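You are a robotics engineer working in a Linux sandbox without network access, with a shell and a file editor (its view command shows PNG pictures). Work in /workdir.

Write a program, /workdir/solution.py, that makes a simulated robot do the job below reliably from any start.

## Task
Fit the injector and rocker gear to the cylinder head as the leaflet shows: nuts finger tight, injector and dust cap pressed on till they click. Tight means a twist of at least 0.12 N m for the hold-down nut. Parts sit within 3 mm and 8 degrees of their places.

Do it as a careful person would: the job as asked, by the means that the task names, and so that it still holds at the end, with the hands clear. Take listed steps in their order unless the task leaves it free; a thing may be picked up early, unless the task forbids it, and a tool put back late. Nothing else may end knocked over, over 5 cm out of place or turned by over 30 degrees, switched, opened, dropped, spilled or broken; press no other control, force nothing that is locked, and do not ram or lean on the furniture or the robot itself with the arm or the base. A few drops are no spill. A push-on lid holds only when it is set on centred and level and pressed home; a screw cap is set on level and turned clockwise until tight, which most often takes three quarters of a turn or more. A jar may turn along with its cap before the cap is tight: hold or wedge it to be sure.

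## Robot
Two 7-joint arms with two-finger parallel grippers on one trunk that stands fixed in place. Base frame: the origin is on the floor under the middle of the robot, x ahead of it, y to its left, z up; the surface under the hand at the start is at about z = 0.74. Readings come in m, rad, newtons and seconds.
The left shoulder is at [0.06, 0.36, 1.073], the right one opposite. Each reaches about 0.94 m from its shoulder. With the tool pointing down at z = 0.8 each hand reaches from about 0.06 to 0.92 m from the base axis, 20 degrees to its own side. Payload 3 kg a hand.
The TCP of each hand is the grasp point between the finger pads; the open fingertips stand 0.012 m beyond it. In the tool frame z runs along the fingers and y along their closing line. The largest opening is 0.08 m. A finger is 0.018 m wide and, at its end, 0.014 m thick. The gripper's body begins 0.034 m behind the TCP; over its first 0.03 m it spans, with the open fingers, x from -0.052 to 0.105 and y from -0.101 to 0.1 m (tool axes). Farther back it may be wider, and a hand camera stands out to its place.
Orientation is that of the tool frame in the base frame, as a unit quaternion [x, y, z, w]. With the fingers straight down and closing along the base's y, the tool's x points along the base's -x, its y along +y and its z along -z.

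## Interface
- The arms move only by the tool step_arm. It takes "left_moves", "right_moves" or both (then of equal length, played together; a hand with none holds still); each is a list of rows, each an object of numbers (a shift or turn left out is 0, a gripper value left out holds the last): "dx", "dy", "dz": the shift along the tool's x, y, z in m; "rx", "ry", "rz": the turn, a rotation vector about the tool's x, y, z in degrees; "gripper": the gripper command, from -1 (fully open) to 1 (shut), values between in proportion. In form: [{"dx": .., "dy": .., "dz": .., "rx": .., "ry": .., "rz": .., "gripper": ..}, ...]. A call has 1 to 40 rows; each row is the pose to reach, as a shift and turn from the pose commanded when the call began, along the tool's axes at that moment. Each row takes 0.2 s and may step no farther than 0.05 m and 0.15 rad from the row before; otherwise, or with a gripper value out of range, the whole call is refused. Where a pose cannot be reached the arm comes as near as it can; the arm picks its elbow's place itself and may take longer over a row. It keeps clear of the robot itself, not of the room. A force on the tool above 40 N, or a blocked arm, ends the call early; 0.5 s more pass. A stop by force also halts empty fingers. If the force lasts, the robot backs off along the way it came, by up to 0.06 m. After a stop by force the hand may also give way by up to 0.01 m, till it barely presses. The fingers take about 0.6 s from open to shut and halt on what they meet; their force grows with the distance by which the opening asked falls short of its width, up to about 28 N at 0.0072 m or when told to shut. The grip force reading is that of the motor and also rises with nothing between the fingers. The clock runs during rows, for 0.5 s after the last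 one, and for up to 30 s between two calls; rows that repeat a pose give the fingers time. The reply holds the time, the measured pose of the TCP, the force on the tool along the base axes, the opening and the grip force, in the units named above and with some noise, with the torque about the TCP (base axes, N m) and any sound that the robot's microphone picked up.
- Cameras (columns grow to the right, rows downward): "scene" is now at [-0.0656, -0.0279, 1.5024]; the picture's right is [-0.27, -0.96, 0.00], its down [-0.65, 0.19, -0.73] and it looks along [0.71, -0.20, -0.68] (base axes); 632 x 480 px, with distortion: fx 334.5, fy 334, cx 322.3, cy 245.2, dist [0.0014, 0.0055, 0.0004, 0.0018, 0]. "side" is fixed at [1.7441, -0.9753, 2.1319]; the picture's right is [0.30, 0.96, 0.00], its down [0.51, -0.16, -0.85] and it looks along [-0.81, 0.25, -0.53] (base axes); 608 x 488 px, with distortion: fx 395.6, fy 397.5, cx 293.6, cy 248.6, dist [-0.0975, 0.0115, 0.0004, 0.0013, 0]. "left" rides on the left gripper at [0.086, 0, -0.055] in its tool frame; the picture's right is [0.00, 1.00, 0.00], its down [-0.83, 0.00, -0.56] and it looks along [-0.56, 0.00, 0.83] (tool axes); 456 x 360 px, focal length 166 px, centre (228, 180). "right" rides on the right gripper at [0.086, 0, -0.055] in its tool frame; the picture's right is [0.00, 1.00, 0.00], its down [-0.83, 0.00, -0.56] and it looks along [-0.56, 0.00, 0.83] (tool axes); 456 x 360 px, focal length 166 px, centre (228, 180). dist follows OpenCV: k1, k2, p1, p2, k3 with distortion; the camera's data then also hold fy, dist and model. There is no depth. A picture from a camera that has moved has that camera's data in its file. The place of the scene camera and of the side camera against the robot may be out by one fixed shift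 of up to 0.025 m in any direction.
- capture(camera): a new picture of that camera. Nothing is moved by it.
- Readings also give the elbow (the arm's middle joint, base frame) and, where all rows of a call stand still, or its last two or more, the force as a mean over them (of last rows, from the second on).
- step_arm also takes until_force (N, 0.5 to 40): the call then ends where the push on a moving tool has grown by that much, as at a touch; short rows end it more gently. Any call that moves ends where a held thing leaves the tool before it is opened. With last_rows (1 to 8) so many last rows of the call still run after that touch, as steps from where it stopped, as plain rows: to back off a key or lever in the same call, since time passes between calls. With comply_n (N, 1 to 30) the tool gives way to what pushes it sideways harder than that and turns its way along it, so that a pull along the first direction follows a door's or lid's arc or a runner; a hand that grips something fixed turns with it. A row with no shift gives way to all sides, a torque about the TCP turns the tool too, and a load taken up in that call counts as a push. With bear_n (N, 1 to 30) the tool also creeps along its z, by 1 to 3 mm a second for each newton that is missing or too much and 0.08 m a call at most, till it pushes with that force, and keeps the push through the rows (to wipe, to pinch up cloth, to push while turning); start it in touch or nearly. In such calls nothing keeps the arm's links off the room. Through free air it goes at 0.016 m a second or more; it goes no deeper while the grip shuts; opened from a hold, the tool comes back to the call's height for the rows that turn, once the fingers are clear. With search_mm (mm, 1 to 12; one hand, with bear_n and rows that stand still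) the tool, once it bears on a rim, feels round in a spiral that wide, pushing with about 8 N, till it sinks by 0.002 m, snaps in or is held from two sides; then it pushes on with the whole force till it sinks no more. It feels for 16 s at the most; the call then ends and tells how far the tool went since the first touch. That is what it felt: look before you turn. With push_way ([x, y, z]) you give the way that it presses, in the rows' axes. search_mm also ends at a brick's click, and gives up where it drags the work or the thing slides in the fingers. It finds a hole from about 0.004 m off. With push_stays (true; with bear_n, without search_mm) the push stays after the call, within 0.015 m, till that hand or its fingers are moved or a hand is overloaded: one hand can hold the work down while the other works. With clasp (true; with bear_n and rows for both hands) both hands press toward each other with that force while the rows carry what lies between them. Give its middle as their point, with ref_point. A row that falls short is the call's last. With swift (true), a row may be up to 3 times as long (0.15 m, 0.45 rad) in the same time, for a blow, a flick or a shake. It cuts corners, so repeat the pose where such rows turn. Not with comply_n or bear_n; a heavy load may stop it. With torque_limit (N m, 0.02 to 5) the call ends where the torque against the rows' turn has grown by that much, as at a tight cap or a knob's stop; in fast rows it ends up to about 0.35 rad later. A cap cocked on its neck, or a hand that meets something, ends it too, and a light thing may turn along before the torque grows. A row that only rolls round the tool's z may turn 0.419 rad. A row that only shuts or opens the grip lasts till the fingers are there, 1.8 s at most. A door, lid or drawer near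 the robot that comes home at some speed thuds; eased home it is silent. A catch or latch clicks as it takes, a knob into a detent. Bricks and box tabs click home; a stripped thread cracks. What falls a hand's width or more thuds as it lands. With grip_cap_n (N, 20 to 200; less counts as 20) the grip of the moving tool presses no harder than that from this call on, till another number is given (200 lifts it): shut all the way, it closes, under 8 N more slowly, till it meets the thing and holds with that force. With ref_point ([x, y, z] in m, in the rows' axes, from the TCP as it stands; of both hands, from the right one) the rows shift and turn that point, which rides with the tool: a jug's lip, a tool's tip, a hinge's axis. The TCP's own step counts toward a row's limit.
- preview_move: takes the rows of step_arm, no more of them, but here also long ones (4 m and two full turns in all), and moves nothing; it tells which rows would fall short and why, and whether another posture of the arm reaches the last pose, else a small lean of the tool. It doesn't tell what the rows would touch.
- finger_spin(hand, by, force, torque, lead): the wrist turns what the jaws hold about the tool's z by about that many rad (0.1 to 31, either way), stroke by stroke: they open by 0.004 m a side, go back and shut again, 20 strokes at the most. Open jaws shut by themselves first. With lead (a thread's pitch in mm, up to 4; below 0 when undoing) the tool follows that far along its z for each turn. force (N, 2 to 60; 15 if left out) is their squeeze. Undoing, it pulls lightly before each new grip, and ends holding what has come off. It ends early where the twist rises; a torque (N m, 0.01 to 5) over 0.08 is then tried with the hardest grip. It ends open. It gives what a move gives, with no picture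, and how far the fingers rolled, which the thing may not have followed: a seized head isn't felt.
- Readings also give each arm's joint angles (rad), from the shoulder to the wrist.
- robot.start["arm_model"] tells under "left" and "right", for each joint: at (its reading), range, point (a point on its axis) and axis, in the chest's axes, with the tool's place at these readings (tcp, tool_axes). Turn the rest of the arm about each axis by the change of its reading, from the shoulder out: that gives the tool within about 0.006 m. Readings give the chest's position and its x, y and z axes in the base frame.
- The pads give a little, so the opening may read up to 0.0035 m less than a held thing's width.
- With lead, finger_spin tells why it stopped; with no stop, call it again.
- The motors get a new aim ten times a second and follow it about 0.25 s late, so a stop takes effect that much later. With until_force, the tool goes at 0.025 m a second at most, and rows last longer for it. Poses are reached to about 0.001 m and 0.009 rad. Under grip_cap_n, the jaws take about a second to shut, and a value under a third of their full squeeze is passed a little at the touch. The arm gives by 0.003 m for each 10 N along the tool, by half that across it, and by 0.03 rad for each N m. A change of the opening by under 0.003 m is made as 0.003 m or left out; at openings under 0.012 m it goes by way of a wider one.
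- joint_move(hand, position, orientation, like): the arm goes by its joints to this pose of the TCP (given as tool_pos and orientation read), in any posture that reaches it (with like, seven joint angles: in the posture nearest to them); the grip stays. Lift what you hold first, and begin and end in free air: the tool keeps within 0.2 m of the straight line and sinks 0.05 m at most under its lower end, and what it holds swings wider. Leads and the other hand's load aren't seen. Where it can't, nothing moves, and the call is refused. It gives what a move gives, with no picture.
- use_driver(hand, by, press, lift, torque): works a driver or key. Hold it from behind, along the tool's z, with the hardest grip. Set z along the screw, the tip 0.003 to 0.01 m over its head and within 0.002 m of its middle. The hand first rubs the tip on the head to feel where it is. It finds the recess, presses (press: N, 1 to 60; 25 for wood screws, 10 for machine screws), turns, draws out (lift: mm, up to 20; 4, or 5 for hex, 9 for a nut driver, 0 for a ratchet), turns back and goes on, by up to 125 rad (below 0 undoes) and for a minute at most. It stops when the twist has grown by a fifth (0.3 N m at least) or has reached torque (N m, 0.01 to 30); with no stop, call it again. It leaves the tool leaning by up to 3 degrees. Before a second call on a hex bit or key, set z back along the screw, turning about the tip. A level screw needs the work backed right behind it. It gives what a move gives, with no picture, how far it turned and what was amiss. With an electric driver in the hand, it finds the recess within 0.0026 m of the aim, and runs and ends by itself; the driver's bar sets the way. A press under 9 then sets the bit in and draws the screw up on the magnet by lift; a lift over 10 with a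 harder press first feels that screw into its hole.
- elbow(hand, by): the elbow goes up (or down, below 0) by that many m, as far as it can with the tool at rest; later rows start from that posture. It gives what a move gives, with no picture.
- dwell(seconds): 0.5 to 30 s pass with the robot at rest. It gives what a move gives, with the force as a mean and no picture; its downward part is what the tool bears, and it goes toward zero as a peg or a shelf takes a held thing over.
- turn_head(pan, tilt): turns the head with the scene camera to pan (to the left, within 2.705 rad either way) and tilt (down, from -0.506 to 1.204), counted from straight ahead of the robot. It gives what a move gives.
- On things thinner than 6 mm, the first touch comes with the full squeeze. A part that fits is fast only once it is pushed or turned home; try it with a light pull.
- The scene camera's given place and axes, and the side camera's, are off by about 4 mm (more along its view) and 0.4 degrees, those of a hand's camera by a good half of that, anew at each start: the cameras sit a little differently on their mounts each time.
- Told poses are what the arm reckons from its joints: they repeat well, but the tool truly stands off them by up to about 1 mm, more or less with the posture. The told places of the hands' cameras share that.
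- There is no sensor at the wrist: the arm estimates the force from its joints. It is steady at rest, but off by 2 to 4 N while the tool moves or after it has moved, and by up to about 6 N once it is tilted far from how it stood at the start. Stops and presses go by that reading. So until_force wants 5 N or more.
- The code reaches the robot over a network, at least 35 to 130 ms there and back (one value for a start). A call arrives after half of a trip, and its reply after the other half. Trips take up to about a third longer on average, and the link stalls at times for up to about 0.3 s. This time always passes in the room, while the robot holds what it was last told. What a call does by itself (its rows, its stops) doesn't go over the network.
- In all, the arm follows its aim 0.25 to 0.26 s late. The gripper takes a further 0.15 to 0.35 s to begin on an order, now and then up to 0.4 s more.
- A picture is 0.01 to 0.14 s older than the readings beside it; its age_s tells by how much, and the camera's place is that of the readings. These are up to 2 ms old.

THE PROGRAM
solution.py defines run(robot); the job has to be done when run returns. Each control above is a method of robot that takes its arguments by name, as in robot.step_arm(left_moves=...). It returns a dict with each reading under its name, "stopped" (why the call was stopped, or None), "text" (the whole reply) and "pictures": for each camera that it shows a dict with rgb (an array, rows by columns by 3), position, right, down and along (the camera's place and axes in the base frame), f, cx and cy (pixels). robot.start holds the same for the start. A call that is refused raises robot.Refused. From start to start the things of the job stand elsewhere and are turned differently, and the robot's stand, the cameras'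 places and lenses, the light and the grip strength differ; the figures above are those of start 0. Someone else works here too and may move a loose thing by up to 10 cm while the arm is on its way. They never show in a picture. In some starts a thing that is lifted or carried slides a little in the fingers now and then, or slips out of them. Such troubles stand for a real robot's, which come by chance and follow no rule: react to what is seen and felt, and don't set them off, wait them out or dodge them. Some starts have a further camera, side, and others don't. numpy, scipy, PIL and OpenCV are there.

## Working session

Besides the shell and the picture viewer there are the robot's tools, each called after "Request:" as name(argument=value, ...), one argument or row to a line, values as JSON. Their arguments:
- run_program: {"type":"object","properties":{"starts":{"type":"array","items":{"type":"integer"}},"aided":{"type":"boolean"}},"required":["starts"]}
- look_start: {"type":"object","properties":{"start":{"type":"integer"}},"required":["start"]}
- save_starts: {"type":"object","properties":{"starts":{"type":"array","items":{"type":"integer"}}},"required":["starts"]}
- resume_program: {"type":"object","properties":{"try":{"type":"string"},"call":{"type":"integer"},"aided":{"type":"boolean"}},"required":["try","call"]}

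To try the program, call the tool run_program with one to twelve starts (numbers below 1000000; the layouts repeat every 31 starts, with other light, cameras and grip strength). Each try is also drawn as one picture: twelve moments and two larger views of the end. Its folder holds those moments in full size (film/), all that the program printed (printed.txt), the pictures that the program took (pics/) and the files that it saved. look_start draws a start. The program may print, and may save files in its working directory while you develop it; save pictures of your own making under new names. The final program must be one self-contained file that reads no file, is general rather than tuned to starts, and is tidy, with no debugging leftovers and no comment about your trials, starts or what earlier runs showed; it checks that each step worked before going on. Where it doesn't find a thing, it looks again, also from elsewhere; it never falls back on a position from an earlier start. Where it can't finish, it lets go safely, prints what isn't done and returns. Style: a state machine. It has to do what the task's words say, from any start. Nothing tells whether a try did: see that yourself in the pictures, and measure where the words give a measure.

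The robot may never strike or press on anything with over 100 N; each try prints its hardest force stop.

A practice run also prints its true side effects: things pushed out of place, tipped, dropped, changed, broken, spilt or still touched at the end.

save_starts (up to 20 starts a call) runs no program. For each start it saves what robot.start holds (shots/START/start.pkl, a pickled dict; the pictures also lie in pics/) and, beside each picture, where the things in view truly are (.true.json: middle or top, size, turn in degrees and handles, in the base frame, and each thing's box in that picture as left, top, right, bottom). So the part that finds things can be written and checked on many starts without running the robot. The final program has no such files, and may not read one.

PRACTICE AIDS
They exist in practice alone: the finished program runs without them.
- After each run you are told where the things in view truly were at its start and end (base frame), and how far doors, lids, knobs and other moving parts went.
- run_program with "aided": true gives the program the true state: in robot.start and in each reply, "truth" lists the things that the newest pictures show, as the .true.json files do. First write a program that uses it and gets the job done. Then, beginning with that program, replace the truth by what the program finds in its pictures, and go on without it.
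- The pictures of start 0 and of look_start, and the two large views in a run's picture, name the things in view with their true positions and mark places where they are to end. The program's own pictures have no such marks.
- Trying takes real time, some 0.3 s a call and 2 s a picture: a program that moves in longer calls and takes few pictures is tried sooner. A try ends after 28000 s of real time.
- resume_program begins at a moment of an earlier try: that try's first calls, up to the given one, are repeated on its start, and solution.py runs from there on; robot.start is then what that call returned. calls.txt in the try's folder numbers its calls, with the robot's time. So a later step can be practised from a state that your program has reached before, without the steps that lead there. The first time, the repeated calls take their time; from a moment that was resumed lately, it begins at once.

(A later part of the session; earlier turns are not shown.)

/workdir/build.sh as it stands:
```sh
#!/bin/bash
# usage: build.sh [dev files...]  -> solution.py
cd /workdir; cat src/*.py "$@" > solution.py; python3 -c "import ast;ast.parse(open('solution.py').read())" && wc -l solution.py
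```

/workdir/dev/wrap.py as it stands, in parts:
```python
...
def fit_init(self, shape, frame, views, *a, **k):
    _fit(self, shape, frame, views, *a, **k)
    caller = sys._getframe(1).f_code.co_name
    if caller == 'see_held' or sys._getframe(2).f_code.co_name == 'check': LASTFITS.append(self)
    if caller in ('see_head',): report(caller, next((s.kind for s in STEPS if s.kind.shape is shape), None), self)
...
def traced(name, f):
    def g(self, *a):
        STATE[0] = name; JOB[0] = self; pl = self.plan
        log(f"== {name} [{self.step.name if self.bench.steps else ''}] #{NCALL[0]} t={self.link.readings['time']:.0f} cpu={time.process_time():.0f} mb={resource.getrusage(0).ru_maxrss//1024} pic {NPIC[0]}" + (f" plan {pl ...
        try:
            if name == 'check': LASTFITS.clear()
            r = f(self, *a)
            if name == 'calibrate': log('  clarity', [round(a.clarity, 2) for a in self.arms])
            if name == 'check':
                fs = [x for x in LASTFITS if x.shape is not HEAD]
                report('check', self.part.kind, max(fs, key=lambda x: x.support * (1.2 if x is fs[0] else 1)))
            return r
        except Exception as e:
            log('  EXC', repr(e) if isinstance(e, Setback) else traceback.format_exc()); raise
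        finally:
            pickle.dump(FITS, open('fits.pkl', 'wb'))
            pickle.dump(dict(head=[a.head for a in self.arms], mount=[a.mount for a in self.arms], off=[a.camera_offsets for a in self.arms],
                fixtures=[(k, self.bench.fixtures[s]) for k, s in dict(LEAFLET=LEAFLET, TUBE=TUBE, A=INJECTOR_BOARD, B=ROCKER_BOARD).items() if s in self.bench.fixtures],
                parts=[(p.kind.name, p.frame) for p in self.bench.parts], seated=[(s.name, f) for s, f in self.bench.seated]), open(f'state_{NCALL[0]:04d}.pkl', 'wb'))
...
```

Request:
run_program(
  starts=[130,138,150,151,124,128,131,132,133,135],
  aided=true,
)

```text
start 130: the program ran to its end; ended at 895 s after 426 calls; force stops 0; side effects: none; picture: runs/023_start130/film.png
truly, at the start (base frame, m): injector clamp middle [0.597, 0.089, 0.754], turned 3.0 degrees; valve bridge middle [0.883, -0.473, 0.747], turned -19.0 degrees; long rocker arm middle [0.684, -0.366, 0.762], turned -2.0 degrees; valve bridge middle [0.598, -0.541, 0.747], turned 88.0 degrees; short rocker arm middle [0.483, -0.273, 0.755], turned -67.0 degrees; rocker pedestal middle [0.507, -0.376, 0.761], turned 131.0 degrees; new injector middle [0.69, 0.195, 0.831], turned -90.0 degrees; dust cap middle [0.843, -0.076, 0.748], turned 164.0 degrees; hold-down nut middle [0.5, 0.173, 0.747], turned -73.0 degrees; hold-down nut middle [0.793, -0.076, 0.747], turned -1.0 degrees; hold-down nut middle [0.647, 0.047, 0.754], turned 28.0 degrees; head kit board middle [0.733, -0.366, 0.749], turned -91.0 degrees; head kit board middle [0.64, 0.14, 0.788], turned -90.0 degrees; leaflet middle [0.93, 0.243, 0.873], turned -95.0 degrees
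truly, at the end (base frame, m): injector clamp middle [0.609, -0.109, 0.888], turned -90.0 degrees; valve bridge middle [0.883, -0.473, 0.747], turned -19.0 degrees; long rocker arm middle [0.684, -0.366, 0.762], turned -2.0 degrees; valve bridge middle [0.628, -0.076, 0.9], turned 89.0 degrees; short rocker arm middle [0.483, -0.273, 0.755], turned -67.0 degrees; rocker pedestal middle [0.507, -0.376, 0.761], turned 131.0 degrees; new injector middle [0.64, -0.11, 0.859], turned -120.0 degrees; hold-down nut middle [0.574, -0.11, 0.9], turned -110.0 degrees; hold-down nut middle [0.731, 0.012, 0.747], turned 7.0 degrees; hold-down nut middle [0.647, 0.047, 0.754], turned 28.0 degrees
Setback: max() iterable argument is empty.
Setback: the clamp is not on the head.
Setback: max() iterable argument is empty.
Setback: the clamp nut is not on the head.
Setback: max() iterable argument is empty.
Setback: the left bridge does not sit right.
Setback: max() iterable argument is empty.
Setback: list.remove(x): x not in list.
Setback: list.remove(x): x not in list.
Setback: list.remove(x): x not in list.
Setback: list.remove(x): x not in list.
Setback: list.remove(x): x not in list.
Setback: list.remove(x): x not in list.
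Setback: list.remove(x): x not in list.
Setback: list.remove(x): x not in list.
Setback: list.remove(x): x not in list.
Setback: list.remove(x): x not in list.
Setback: list.remove(x): x not in list.
Setback: list.remove(x): x not in list.
Not done: right bridge, pedestal, long rocker, short rocker, left rocker nut, right rocker nut, dust cap

start 138: the program ran to its end; ended at 758 s after 376 calls; force stops 0; side effects: none; picture: runs/023_start138/film.png
truly, at the start (base frame, m): injector clamp middle [0.397, -0.146, 0.746], turned 144.0 degrees; valve bridge middle [0.421, -0.541, 0.747], turned 177.0 degrees; long rocker arm middle [0.84, -0.434, 0.754], turned 55.0 degrees; valve bridge middle [0.886, -0.574, 0.747], turned -11.0 degrees; short rocker arm middle [0.478, -0.335, 0.755], turned 166.0 degrees; rocker pedestal middle [0.551, -0.715, 0.767], turned 41.0 degrees; new injector middle [0.697, -0.004, 0.831], turned -89.0 degrees; dust cap middle [0.686, -0.173, 0.749], turned 2.0 degrees; hold-down nut middle [0.853, -0.253, 0.747], turned -180.0 degrees; hold-down nut middle [0.516, -0.105, 0.747], turned -112.0 degrees; hold-down nut middle [0.485, -0.436, 0.747], turned 89.0 degrees; head kit board middle [0.645, -0.575, 0.749], turned -90.0 degrees
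truly, at the end (base frame, m): injector clamp middle [0.61, -0.31, 0.888], turned -90.0 degrees; valve bridge middle [0.628, -0.276, 0.9], turned 89.0 degrees; long rocker arm middle [0.84, -0.434, 0.754], turned 55.0 degrees; valve bridge middle [0.886, -0.574, 0.747], turned -11.0 degrees; short rocker arm middle [0.508, -0.266, 0.755], turned 174.0 degrees; rocker pedestal middle [0.551, -0.715, 0.767], turned 41.0 degrees; new injector middle [0.64, -0.31, 0.859], turned -120.0 degrees; dust cap middle [0.686, -0.173, 0.749], turned 2.0 degrees; hold-down nut middle [0.745, -0.177, 0.747], turned 125.0 degrees; hold-down nut middle [0.574, -0.31, 0.9], turned -165.0 degrees; hold-down nut middle [0.485, -0.436, 0.747], turned 89.0 degrees
Setback: max() iterable argument is empty.
Setback: the clamp is not on the head.
Setback: max() iterable argument is empty.
Setback: the clamp nut is not on the head.
Setback: max() iterable argument is empty.
Setback: the left bridge is not on the head.
Setback: max() iterable argument is empty.
Setback: list.remove(x): x not in list.
Setback: list.remove(x): x not in list.
Setback: list.remove(x): x not in list.
Setback: list.remove(x): x not in list.
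Setback: list.remove(x): x not in list.
Setback: list.remove(x): x not in list.
Setback: list.remove(x): x not in list.
Setback: list.remove(x): x not in list.
Setback: list.remove(x): x not in list.
Setback: list.remove(x): x not in list.
Setback: list.remove(x): x not in list.
Setback: list.remove(x): x not in list.
Not done: right bridge, pedestal, long rocker, short rocker, left rocker nut, right rocker nut, dust cap

start 150: the program ran to its end; ended at 818 s after 387 calls; force stops 0; side effects: none; picture: runs/023_start150/film.png
truly, at the start (base frame, m): injector clamp middle [0.759, 0.161, 0.746], turned 146.0 degrees; valve bridge middle [0.927, -0.211, 0.747], turned 83.0 degrees; long rocker arm middle [0.629, -0.304, 0.762], turned -36.0 degrees; valve bridge middle [0.548, -0.529, 0.747], turned 159.0 degrees; short rocker arm middle [0.411, -0.121, 0.755], turned -7.0 degrees; rocker pedestal middle [0.515, -0.422, 0.761], turned -64.0 degrees; new injector middle [0.647, 0.239, 0.831], turned -102.0 degrees; dust cap middle [0.784, 0.028, 0.748], turned -141.0 degrees; hold-down nut middle [0.694, 0.267, 0.754], turned 29.0 degrees; hold-down nut middle [0.494, -0.134, 0.747], turned -115.0 degrees; hold-down nut middle [0.565, 0.308, 0.751], turned -48.0 degrees; head kit board middle [0.587, 0.195, 0.788], turned -102.0 degrees; head kit board middle [0.645, -0.325, 0.749], turned -90.0 degrees
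truly, at the end (base frame, m): injector clamp middle [0.61, -0.06, 0.888], turned -90.0 degrees; valve bridge middle [0.927, -0.211, 0.747], turned 83.0 degrees; long rocker arm middle [0.629, -0.304, 0.762], turned -36.0 degrees; valve bridge middle [0.628, -0.026, 0.9], turned 89.0 degrees; short rocker arm middle [0.411, -0.121, 0.755], turned -7.0 degrees; rocker pedestal middle [0.515, -0.422, 0.761], turned -64.0 degrees; new injector middle [0.64, -0.06, 0.859], turned -121.0 degrees; hold-down nut middle [0.694, 0.267, 0.754], turned 29.0 degrees; hold-down nut middle [0.574, -0.06, 0.9], turned -104.0 degrees; hold-down nut middle [0.564, 0.308, 0.751], turned -49.0 degrees
Setback: max() iterable argument is empty.
Setback: the clamp does not sit right.
Setback: max() iterable argument is empty.
Setback: the clamp nut is not on the head.
Setback: max() iterable argument is empty.
Setback: the left bridge is not on the head.
Setback: max() iterable argument is empty.
Setback: list.remove(x): x not in list.
Setback: list.remove(x): x not in list.
Setback: list.remove(x): x not in list.
Setback: list.remove(x): x not in list.
Setback: list.remove(x): x not in list.
Setback: list.remove(x): x not in list.
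Setback: list.remove(x): x not in list.
Setback: list.remove(x): x not in list.
Setback: list.remove(x): x not in list.
Setback: list.remove(x): x not in list.
Setback: list.remove(x): x not in list.
Setback: list.remove(x): x not in list.
Not done: right bridge, pedestal, long rocker, short rocker, left rocker nut, right rocker nut, dust cap

start 151: the program ran to its end; ended at 882 s after 436 calls; force stops 0; side effects: none; picture: runs/023_start151/film.png
truly, at the start (base frame, m): injector clamp middle [0.678, 0.226, 0.754], turned -147.0 degrees; valve bridge middle [0.551, -0.025, 0.747], turned -51.0 degrees; long rocker arm middle [0.435, -0.145, 0.754], turned -12.0 degrees; valve bridge middle [0.885, -0.184, 0.747], turned 114.0 degrees; short rocker arm middle [0.749, -0.323, 0.763], turned -118.0 degrees; rocker pedestal middle [0.626, -0.337, 0.769], turned 75.0 degrees; new injector middle [0.706, 0.367, 0.831], turned -76.0 degrees; dust cap middle [0.819, 0.405, 0.748], turned 82.0 degrees; hold-down nut middle [0.667, 0.321, 0.754], turned 92.0 degrees; hold-down nut middle [0.565, 0.053, 0.747], turned 13.0 degrees; hold-down nut middle [0.748, 0.211, 0.751], turned -35.0 degrees; head kit board middle [0.671, 0.302, 0.788], turned -76.0 degrees; head kit board middle [0.695, -0.225, 0.749], turned -90.0 degrees
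truly, at the end (base frame, m): injector clamp middle [0.659, 0.04, 0.888], turned -90.0 degrees; valve bridge middle [0.677, 0.074, 0.9], turned -90.0 degrees; long rocker arm middle [0.435, -0.145, 0.754], turned -12.0 degrees; valve bridge middle [0.885, -0.184, 0.747], turned 114.0 degrees; short rocker arm middle [0.749, -0.323, 0.763], turned -118.0 degrees; rocker pedestal middle [0.626, -0.337, 0.769], turned 75.0 degrees; new injector middle [0.69, 0.04, 0.859], turned -105.0 degrees; hold-down nut middle [0.624, 0.04, 0.9], turned 71.0 degrees; hold-down nut middle [0.565, 0.053, 0.747], turned 13.0 degrees; hold-down nut middle [0.748, 0.211, 0.751], turned -35.0 degrees
Setback: max() iterable argument is empty.
Setback: the clamp does not sit right.
Setback: max() iterable argument is empty.
Setback: the clamp nut is not on the head.
Setback: the nut does not lie as it did.
Setback: max() iterable argument is empty.
Setback: the left bridge is not on the head.
Setback: max() iterable argument is empty.
Setback: list.remove(x): x not in list.
Setback: list.remove(x): x not in list.
Setback: list.remove(x): x not in list.
Setback: list.remove(x): x not in list.
Setback: list.remove(x): x not in list.
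Setback: list.remove(x): x not in list.
Setback: list.remove(x): x not in list.
Setback: list.remove(x): x not in list.
Setback: list.remove(x): x not in list.
Setback: list.remove(x): x not in list.
Setback: list.remove(x): x not in list.
Setback: list.remove(x): x not in list.
Not done: right bridge, pedestal, long rocker, short rocker, left rocker nut, right rocker nut, dust cap

start 124: the program ran to its end; ended at 737 s after 362 calls; force stops 0; side effects: none; picture: runs/023_start124/film.png
truly, at the start (base frame, m): injector clamp middle [0.418, -0.025, 0.746], turned -102.0 degrees; valve bridge middle [0.897, -0.544, 0.747], turned 156.0 degrees; long rocker arm middle [0.658, -0.367, 0.76], turned 105.0 degrees; valve bridge middle [0.63, -0.525, 0.755], turned 73.0 degrees; short rocker arm middle [0.644, -0.455, 0.763], turned -88.0 degrees; rocker pedestal middle [0.382, -0.535, 0.761], turned 85.0 degrees; new injector middle [0.694, 0.081, 0.831], turned -90.0 degrees; dust cap middle [0.587, 0.07, 0.755], turned -174.0 degrees; hold-down nut middle [0.688, 0.199, 0.747], turned -164.0 degrees; hold-down nut middle [0.582, -0.07, 0.754], turned -115.0 degrees; hold-down nut middle [0.547, 0.192, 0.747], turned -171.0 degrees; head kit board middle [0.643, 0.026, 0.788], turned -90.0 degrees; head kit board middle [0.611, -0.466, 0.749], turned -88.0 degrees
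truly, at the end (base frame, m): injector clamp middle [0.609, -0.211, 0.888], turned -90.0 degrees; valve bridge middle [0.897, -0.544, 0.747], turned 156.0 degrees; long rocker arm middle [0.658, -0.367, 0.76], turned 105.0 degrees; valve bridge middle [0.63, -0.525, 0.755], turned 73.0 degrees; short rocker arm middle [0.644, -0.455, 0.763], turned -88.0 degrees; rocker pedestal middle [0.382, -0.535, 0.761], turned 85.0 degrees; new injector middle [0.64, -0.21, 0.859], turned -105.0 degrees; dust cap middle [0.586, 0.069, 0.756], turned -174.0 degrees; hold-down nut middle [0.688, 0.199, 0.747], turned -164.0 degrees; hold-down nut middle [0.582, -0.071, 0.754], turned -115.0 degrees; hold-down nut middle [0.574, -0.21, 0.9], turned 129.0 degrees
Setback: max() iterable argument is empty.
Setback: the clamp is not on the head.
Setback: max() iterable argument is empty.
Setback: the clamp nut is not on the head.
Setback: the nut does not lie as it did.
Setback: max() iterable argument is empty.
Setback: list.remove(x): x not in list.
Setback: list.remove(x): x not in list.
Setback: list.remove(x): x not in list.
Setback: list.remove(x): x not in list.
Setback: list.remove(x): x not in list.
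Setback: list.remove(x): x not in list.
Setback: list.remove(x): x not in list.
Setback: list.remove(x): x not in list.
Setback: list.remove(x): x not in list.
Setback: list.remove(x): x not in list.
Setback: list.remove(x): x not in list.
Setback: list.remove(x): x not in list.
Not done: left bridge, right bridge, pedestal, long rocker, short rocker, left rocker nut, right rocker nut, dust cap

start 128: the program ran to its end; ended at 777 s after 399 calls; force stops 0; side effects: none; picture: runs/023_start128/film.png
truly, at the start (base frame, m): injector clamp middle [0.715, 0.078, 0.754], turned -145.0 degrees; valve bridge middle [0.541, -0.479, 0.747], turned -176.0 degrees; long rocker arm middle [0.738, -0.292, 0.762], turned -125.0 degrees; valve bridge middle [0.732, -0.405, 0.755], turned -47.0 degrees; short rocker arm middle [0.505, -0.322, 0.755], turned 33.0 degrees; rocker pedestal middle [0.624, -0.621, 0.761], turned 164.0 degrees; new injector middle [0.706, 0.187, 0.831], turned -76.0 degrees; dust cap middle [0.637, 0.104, 0.755], turned 105.0 degrees; hold-down nut middle [0.618, 0.22, 0.751], turned 1.0 degrees; hold-down nut middle [0.845, 0.182, 0.747], turned 104.0 degrees; hold-down nut middle [0.552, -0.082, 0.747], turned -54.0 degrees; head kit board middle [0.671, 0.122, 0.788], turned -76.0 degrees
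truly, at the end (base frame, m): injector clamp middle [0.66, -0.16, 0.888], turned -90.0 degrees; valve bridge middle [0.482, -0.558, 0.747], turned -170.0 degrees; long rocker arm middle [0.738, -0.292, 0.762], turned -125.0 degrees; valve bridge middle [0.677, -0.126, 0.9], turned -90.0 degrees; short rocker arm middle [0.505, -0.322, 0.755], turned 33.0 degrees; rocker pedestal middle [0.624, -0.621, 0.761], turned 164.0 degrees; new injector middle [0.69, -0.16, 0.859], turned -60.0 degrees; dust cap middle [0.637, 0.104, 0.756], turned 105.0 degrees; hold-down nut middle [0.624, -0.16, 0.9], turned -165.0 degrees; hold-down nut middle [0.552, -0.082, 0.747], turned -54.0 degrees
Setback: max() iterable argument is empty.
Setback: the clamp is not on the head.
Setback: max() iterable argument is empty.
Setback: the clamp nut is not on the head.
Setback: max() iterable argument is empty.
Setback: the left bridge is not on the head.
Setback: max() iterable argument is empty.
Setback: list.remove(x): x not in list.
Setback: list.remove(x): x not in list.
Setback: list.remove(x): x not in list.
Setback: list.remove(x): x not in list.
Setback: list.remove(x): x not in list.
Setback: list.remove(x): x not in list.
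Setback: list.remove(x): x not in list.
Setback: list.remove(x): x not in list.
Setback: list.remove(x): x not in list.
Setback: list.remove(x): x not in list.
Setback: list.remove(x): x not in list.
Setback: list.remove(x): x not in list.
Not done: right bridge, pedestal, long rocker, short rocker, left rocker nut, right rocker nut, dust cap

start 131: the program ran to its end; ended at 735 s after 345 calls; force stops 0; side effects: none; picture: runs/023_start131/film.png
truly, at the start (base frame, m): injector clamp middle [0.594, 0.046, 0.754], turned -56.0 degrees; valve bridge middle [0.636, -0.288, 0.755], turned 172.0 degrees; long rocker arm middle [0.429, -0.352, 0.754], turned -173.0 degrees; valve bridge middle [0.892, -0.404, 0.747], turned 154.0 degrees; short rocker arm middle [0.46, -0.122, 0.755], turned -49.0 degrees; rocker pedestal middle [0.816, -0.169, 0.761], turned 61.0 degrees; new injector middle [0.7, 0.179, 0.831], turned -94.0 degrees; dust cap middle [0.705, 0.274, 0.748], turned 132.0 degrees; hold-down nut middle [0.432, 0.231, 0.747], turned 16.0 degrees; hold-down nut middle [0.491, -0.016, 0.747], turned 13.0 degrees; hold-down nut middle [0.729, 0.123, 0.754], turned 34.0 degrees; head kit board middle [0.645, -0.375, 0.749], turned -90.0 degrees; head kit board middle [0.646, 0.127, 0.788], turned -94.0 degrees
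truly, at the end (base frame, m): injector clamp middle [0.609, -0.111, 0.888], turned -90.0 degrees; valve bridge middle [0.628, -0.076, 0.9], turned -90.0 degrees; long rocker arm middle [0.429, -0.352, 0.754], turned -173.0 degrees; valve bridge middle [0.892, -0.404, 0.747], turned 154.0 degrees; short rocker arm middle [0.46, -0.122, 0.755], turned -49.0 degrees; rocker pedestal middle [0.816, -0.169, 0.761], turned 61.0 degrees; new injector middle [0.64, -0.11, 0.859], turned -121.0 degrees; dust cap middle [0.705, 0.274, 0.748], turned 132.0 degrees; hold-down nut middle [0.574, -0.11, 0.9], turned 12.0 degrees; hold-down nut middle [0.491, -0.016, 0.747], turned 13.0 degrees; hold-down nut middle [0.729, 0.123, 0.754], turned 34.0 degrees
Setback: max() iterable argument is empty.
Setback: the clamp is not on the head.
Setback: max() iterable argument is empty.
Setback: the clamp nut is not on the head.
Setback: max() iterable argument is empty.
Setback: the left bridge is not on the head.
Setback: max() iterable argument is empty.
Setback: list.remove(x): x not in list.
Setback: list.remove(x): x not in list.
Setback: list.remove(x): x not in list.
Setback: list.remove(x): x not in list.
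Setback: list.remove(x): x not in list.
Setback: list.remove(x): x not in list.
Setback: list.remove(x): x not in list.
Setback: list.remove(x): x not in list.
Setback: list.remove(x): x not in list.
Setback: list.remove(x): x not in list.
Setback: list.remove(x): x not in list.
Setback: list.remove(x): x not in list.
Not done: right bridge, pedestal, long rocker, short rocker, left rocker nut, right rocker nut, dust cap

start 132: the program ran to its end; ended at 591 s after 299 calls; force stops 0; side effects: none; picture: runs/023_start132/film.png
truly, at the start (base frame, m): injector clamp middle [0.524, 0.3, 0.751], turned 72.0 degrees; valve bridge middle [0.663, -0.181, 0.755], turned -16.0 degrees; long rocker arm middle [0.48, 0.067, 0.754], turned -156.0 degrees; valve bridge middle [0.788, -0.228, 0.747], turned 35.0 degrees; short rocker arm middle [0.497, -0.278, 0.763], turned 92.0 degrees; rocker pedestal middle [0.49, -0.134, 0.768], turned 153.0 degrees; new injector middle [0.69, 0.345, 0.831], turned -90.0 degrees; dust cap middle [0.591, 0.451, 0.748], turned 35.0 degrees; hold-down nut middle [0.668, 0.435, 0.747], turned -1.0 degrees; hold-down nut middle [0.5, 0.407, 0.747], turned 139.0 degrees; hold-down nut middle [0.408, 0.108, 0.747], turned -43.0 degrees; head kit board middle [0.64, 0.29, 0.788], turned -90.0 degrees
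truly, at the end (base frame, m): injector clamp middle [0.609, 0.04, 0.888], turned -90.0 degrees; valve bridge middle [0.629, 0.074, 0.9], turned 90.0 degrees; long rocker arm middle [0.48, 0.067, 0.754], turned -156.0 degrees; valve bridge middle [0.788, -0.228, 0.747], turned 35.0 degrees; short rocker arm middle [0.497, -0.278, 0.763], turned 92.0 degrees; rocker pedestal middle [0.49, -0.134, 0.768], turned 153.0 degrees; new injector middle [0.64, 0.04, 0.859], turned -120.0 degrees; dust cap middle [0.591, 0.451, 0.748], turned 35.0 degrees; hold-down nut middle [0.668, 0.435, 0.747], turned -1.0 degrees; hold-down nut middle [0.5, 0.407, 0.747], turned 139.0 degrees; hold-down nut middle [0.574, 0.04, 0.9], turned 10.0 degrees
Setback: max() iterable argument is empty.
Setback: the clamp does not sit right.
Setback: max() iterable argument is empty.
Setback: the clamp nut is not on the head.
Setback: max() iterable argument is empty.
Setback: list.remove(x): x not in list.
Setback: list.remove(x): x not in list.
Setback: the left bridge is not on the head.
Setback: max() iterable argument is empty.
Setback: list.remove(x): x not in list.
Setback: list.remove(x): x not in list.
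Setback: list.remove(x): x not in list.
Setback: list.remove(x): x not in list.
Setback: list.remove(x): x not in list.
Setback: list.remove(x): x not in list.
Setback: list.remove(x): x not in list.
Setback: list.remove(x): x not in list.
Setback: list.remove(x): x not in list.
Setback: list.remove(x): x not in list.
Setback: list.remove(x): x not in list.
Setback: list.remove(x): x not in list.
Not done: right bridge, pedestal, long rocker, short rocker, left rocker nut, right rocker nut, dust cap

start 133: the program ran to its end; ended at 859 s after 458 calls; force stops 0; side effects: none; picture: runs/023_start133/film.png
truly, at the start (base frame, m): injector clamp middle [0.677, 0.092, 0.754], turned 58.0 degrees; valve bridge middle [0.47, -0.22, 0.747], turned -151.0 degrees; long rocker arm middle [0.648, -0.54, 0.754], turned 87.0 degrees; valve bridge middle [0.81, -0.215, 0.747], turned 145.0 degrees; short rocker arm middle [0.728, -0.414, 0.763], turned 6.0 degrees; rocker pedestal middle [0.479, -0.373, 0.761], turned -77.0 degrees; new injector middle [0.69, 0.195, 0.831], turned -90.0 degrees; dust cap middle [0.71, 0.296, 0.748], turned -137.0 degrees; hold-down nut middle [0.773, 0.145, 0.747], turned -126.0 degrees; hold-down nut middle [0.711, 0.25, 0.75], turned -9.0 degrees; hold-down nut middle [0.387, 0.0, 0.747], turned 92.0 degrees; head kit board middle [0.645, -0.375, 0.749], turned -90.0 degrees; head kit board middle [0.64, 0.14, 0.788], turned -90.0 degrees
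truly, at the end (base frame, m): injector clamp middle [0.609, -0.11, 0.888], turned -90.0 degrees; valve bridge middle [0.628, -0.076, 0.9], turned -90.0 degrees; long rocker arm middle [0.69, -0.076, 0.915], turned -90.0 degrees; valve bridge middle [0.652, -0.144, 0.9], turned -90.0 degrees; short rocker arm middle [0.728, -0.414, 0.763], turned 6.0 degrees; rocker pedestal middle [0.717, -0.109, 0.883], turned -90.0 degrees; new injector middle [0.64, -0.11, 0.859], turned -120.0 degrees; dust cap middle [0.71, 0.296, 0.748], turned -137.0 degrees; hold-down nut middle [0.773, 0.145, 0.747], turned -126.0 degrees; hold-down nut middle [0.711, 0.25, 0.75], turned -9.0 degrees; hold-down nut middle [0.574, -0.11, 0.9], turned 73.0 degrees
Setback: max() iterable argument is empty.
Setback: the clamp does not sit right.
Setback: max() iterable argument is empty.
Setback: the clamp nut is not on the head.
Setback: max() iterable argument is empty.
Setback: the left bridge is not on the head.
Setback: max() iterable argument is empty.
Setback: list.remove(x): x not in list.
Setback: list.remove(x): x not in list.
Setback: list.remove(x): x not in list.
Setback: the right bridge is not on the head.
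Setback: the right bridge does not sit right.
Setback: max() iterable argument is empty.
Setback: the pedestal is not on the head.
Setback: max() iterable argument is empty.
Setback: the long rocker is not on the head.
Setback: max() iterable argument is empty.
Setback: list.remove(x): x not in list.
Setback: list.remove(x): x not in list.
Setback: list.remove(x): x not in list.
Setback: list.remove(x): x not in list.
Setback: list.remove(x): x not in list.
Setback: list.remove(x): x not in list.
Setback: list.remove(x): x not in list.
Setback: list.remove(x): x not in list.
Setback: list.remove(x): x not in list.
Setback: list.remove(x): x not in list.
Setback: list.remove(x): x not in list.
Setback: list.remove(x): x not in list.
Not done: short rocker, left rocker nut, right rocker nut, dust cap

start 135: the program ran to its end; ended at 645 s after 310 calls; force stops 0; side effects: none; picture: runs/023_start135/film.png
truly, at the start (base frame, m): injector clamp middle [0.769, 0.405, 0.746], turned -19.0 degrees; valve bridge middle [0.607, -0.318, 0.755], turned -59.0 degrees; long rocker arm middle [0.835, -0.147, 0.759], turned 66.0 degrees; valve bridge middle [0.457, -0.129, 0.747], turned 45.0 degrees; short rocker arm middle [0.723, -0.4, 0.755], turned 89.0 degrees; rocker pedestal middle [0.508, -0.229, 0.761], turned -90.0 degrees; new injector middle [0.666, 0.356, 0.831], turned -89.0 degrees; dust cap middle [0.433, 0.295, 0.748], turned -130.0 degrees; hold-down nut middle [0.789, 0.228, 0.747], turned 29.0 degrees; hold-down nut middle [0.46, 0.096, 0.747], turned 16.0 degrees; hold-down nut middle [0.654, 0.207, 0.754], turned -114.0 degrees; head kit board middle [0.697, -0.228, 0.749], turned -98.0 degrees; head kit board middle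 [0.618, 0.3, 0.788], turned -89.0 degrees
truly, at the end (base frame, m): injector clamp middle [0.609, 0.04, 0.888], turned -90.0 degrees; valve bridge middle [0.628, 0.074, 0.9], turned -90.0 degrees; long rocker arm middle [0.835, -0.147, 0.759], turned 66.0 degrees; valve bridge middle [0.457, -0.129, 0.747], turned 45.0 degrees; short rocker arm middle [0.723, -0.4, 0.755], turned 89.0 degrees; rocker pedestal middle [0.508, -0.229, 0.761], turned -90.0 degrees; new injector middle [0.64, 0.04, 0.859], turned -120.0 degrees; dust cap middle [0.433, 0.295, 0.748], turned -130.0 degrees; hold-down nut middle [0.789, 0.228, 0.747], turned 29.0 degrees; hold-down nut middle [0.46, 0.096, 0.747], turned 16.0 degrees; hold-down nut middle [0.574, 0.04, 0.9], turned -105.0 degrees
Setback: max() iterable argument is empty.
Setback: the clamp does not sit right.
Setback: max() iterable argument is empty.
Setback: the clamp nut is not on the head.
Setback: max() iterable argument is empty.
Setback: the left bridge is not on the head.
Setback: max() iterable argument is empty.
Setback: list.remove(x): x not in list.
Setback: list.remove(x): x not in list.
Setback: list.remove(x): x not in list.
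Setback: list.remove(x): x not in list.
Setback: list.remove(x): x not in list.
Setback: list.remove(x): x not in list.
Setback: list.remove(x): x not in list.
Setback: list.remove(x): x not in list.
Setback: list.remove(x): x not in list.
Setback: list.remove(x): x not in list.
Setback: list.remove(x): x not in list.
Setback: list.remove(x): x not in list.
Not done: right bridge, pedestal, long rocker, short rocker, left rocker nut, right rocker nut, dust cap
```

```bash
cd /workdir && sed -i "s/if caller == 'see_held' or sys._getframe(2).f_code.co_name == 'check': LASTFITS/if caller in ('see_held', 'check'): LASTFITS/; s/                report('check', self.part.kind, max(fs/                if fs: report('check', self.part.kind, max(fs/" dev/wrap.py && grep -n LASTFITS dev/wrap.py | cut -c1-150; for s in 130 138 150 151 124; do echo "--- $s"; grep -E "^==|EXC" runs/023_start$s/log.txt | grep -B1 -E "EXC Setback" | head -6 | cut -c1-160;  done; grep -h "skipped" runs/023*/log.txt | wc -l;  grep -h "see_held" runs/023_start130/log.txt | head -3
```

```text
6:LOG = open('log.txt', 'w'); ALL = open('all.txt', 'w'); NCALL = [0]; NPIC = [0]; JOB = [None]; TRUTH = []; STATE = ['']; FITS = []; LASTFITS = []
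58:    if caller in ('see_held', 'check'): LASTFITS.append(self)
72:    old = self.held; n = len(LASTFITS); LASTFITS.clear(); _sh(self, view); d = inverse(old) @ self.held
73:    if not LASTFITS: log('  see_held skipped'); return
74:    self.seen = min(LASTFITS, key=lambda f: np.abs(inverse(view.tool) @ f.frame - self.held).sum())
83:            if name == 'check': LASTFITS.clear()
87:                fs = [x for x in LASTFITS if x.shape is not HEAD]
--- 130
== check [clamp] #288 t=582 cpu=226 mb=313 pic 72
  EXC Setback('the clamp is not on the head')
--
== check [clamp nut] #317 t=617 cpu=230 mb=313 pic 79
  EXC Setback('the clamp nut is not on the head')
--
--- 138
== check [clamp] #237 t=451 cpu=148 mb=255 pic 60
  EXC Setback('the clamp is not on the head')
--
== check [clamp nut] #268 t=489 cpu=152 mb=255 pic 67
  EXC Setback('the clamp nut is not on the head')
--
--- 150
== check [clamp] #253 t=491 cpu=151 mb=269 pic 68
  EXC Setback('the clamp does not sit right')
--
== check [clamp nut] #283 t=526 cpu=153 mb=269 pic 75
  EXC Setback('the clamp nut is not on the head')
--
--- 151
== check [clamp] #244 t=463 cpu=98 mb=220 pic 68
  EXC Setback('the clamp does not sit right')
--
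== check [clamp nut] #275 t=496 cpu=101 mb=220 pic 75
  EXC Setback('the clamp nut is not on the head')
--
--- 124
== check [clamp] #207 t=379 cpu=97 mb=219 pic 58
  EXC Setback('the clamp is not on the head')
--
== check [clamp nut] #237 t=414 cpu=102 mb=219 pic 65
  EXC Setback('the clamp nut is not on the head')
--
2
  see_held injector v[52] sup 0.53  change [-0.6 -0.6  0.1][-0.2  0.4 -0. ] err [ 0.1 -0.2 -0.1] true tilt 0 yaw -90.0
  see_held injector v[53] sup 0.55  change [-1.7 -0.1  0. ][-0.1  0.7  0. ] err [ 0.2  0.7 -0.3] true tilt 20 yaw -149.0
  see_held injector v[54] sup 0.56  change [0.3 0.  0.1][ 0.  -0.2 -0.1] err [-0.1  1.   0.1] true tilt 20 yaw -149.0
```

```bash
cd /workdir && ./build.sh dev/wrap.py && python3 - <<'E'
import sys
def check():
    fits=[F() for _ in range(2)]
class F:
    def __init__(s): print(sys._getframe(1).f_code.co_name)
check()
E
rm -rf runs/00* runs/01[0-6]*/snap_* 2>/dev/null; ls runs | wc -l
```

```text
2148 solution.py
check
check
84
```

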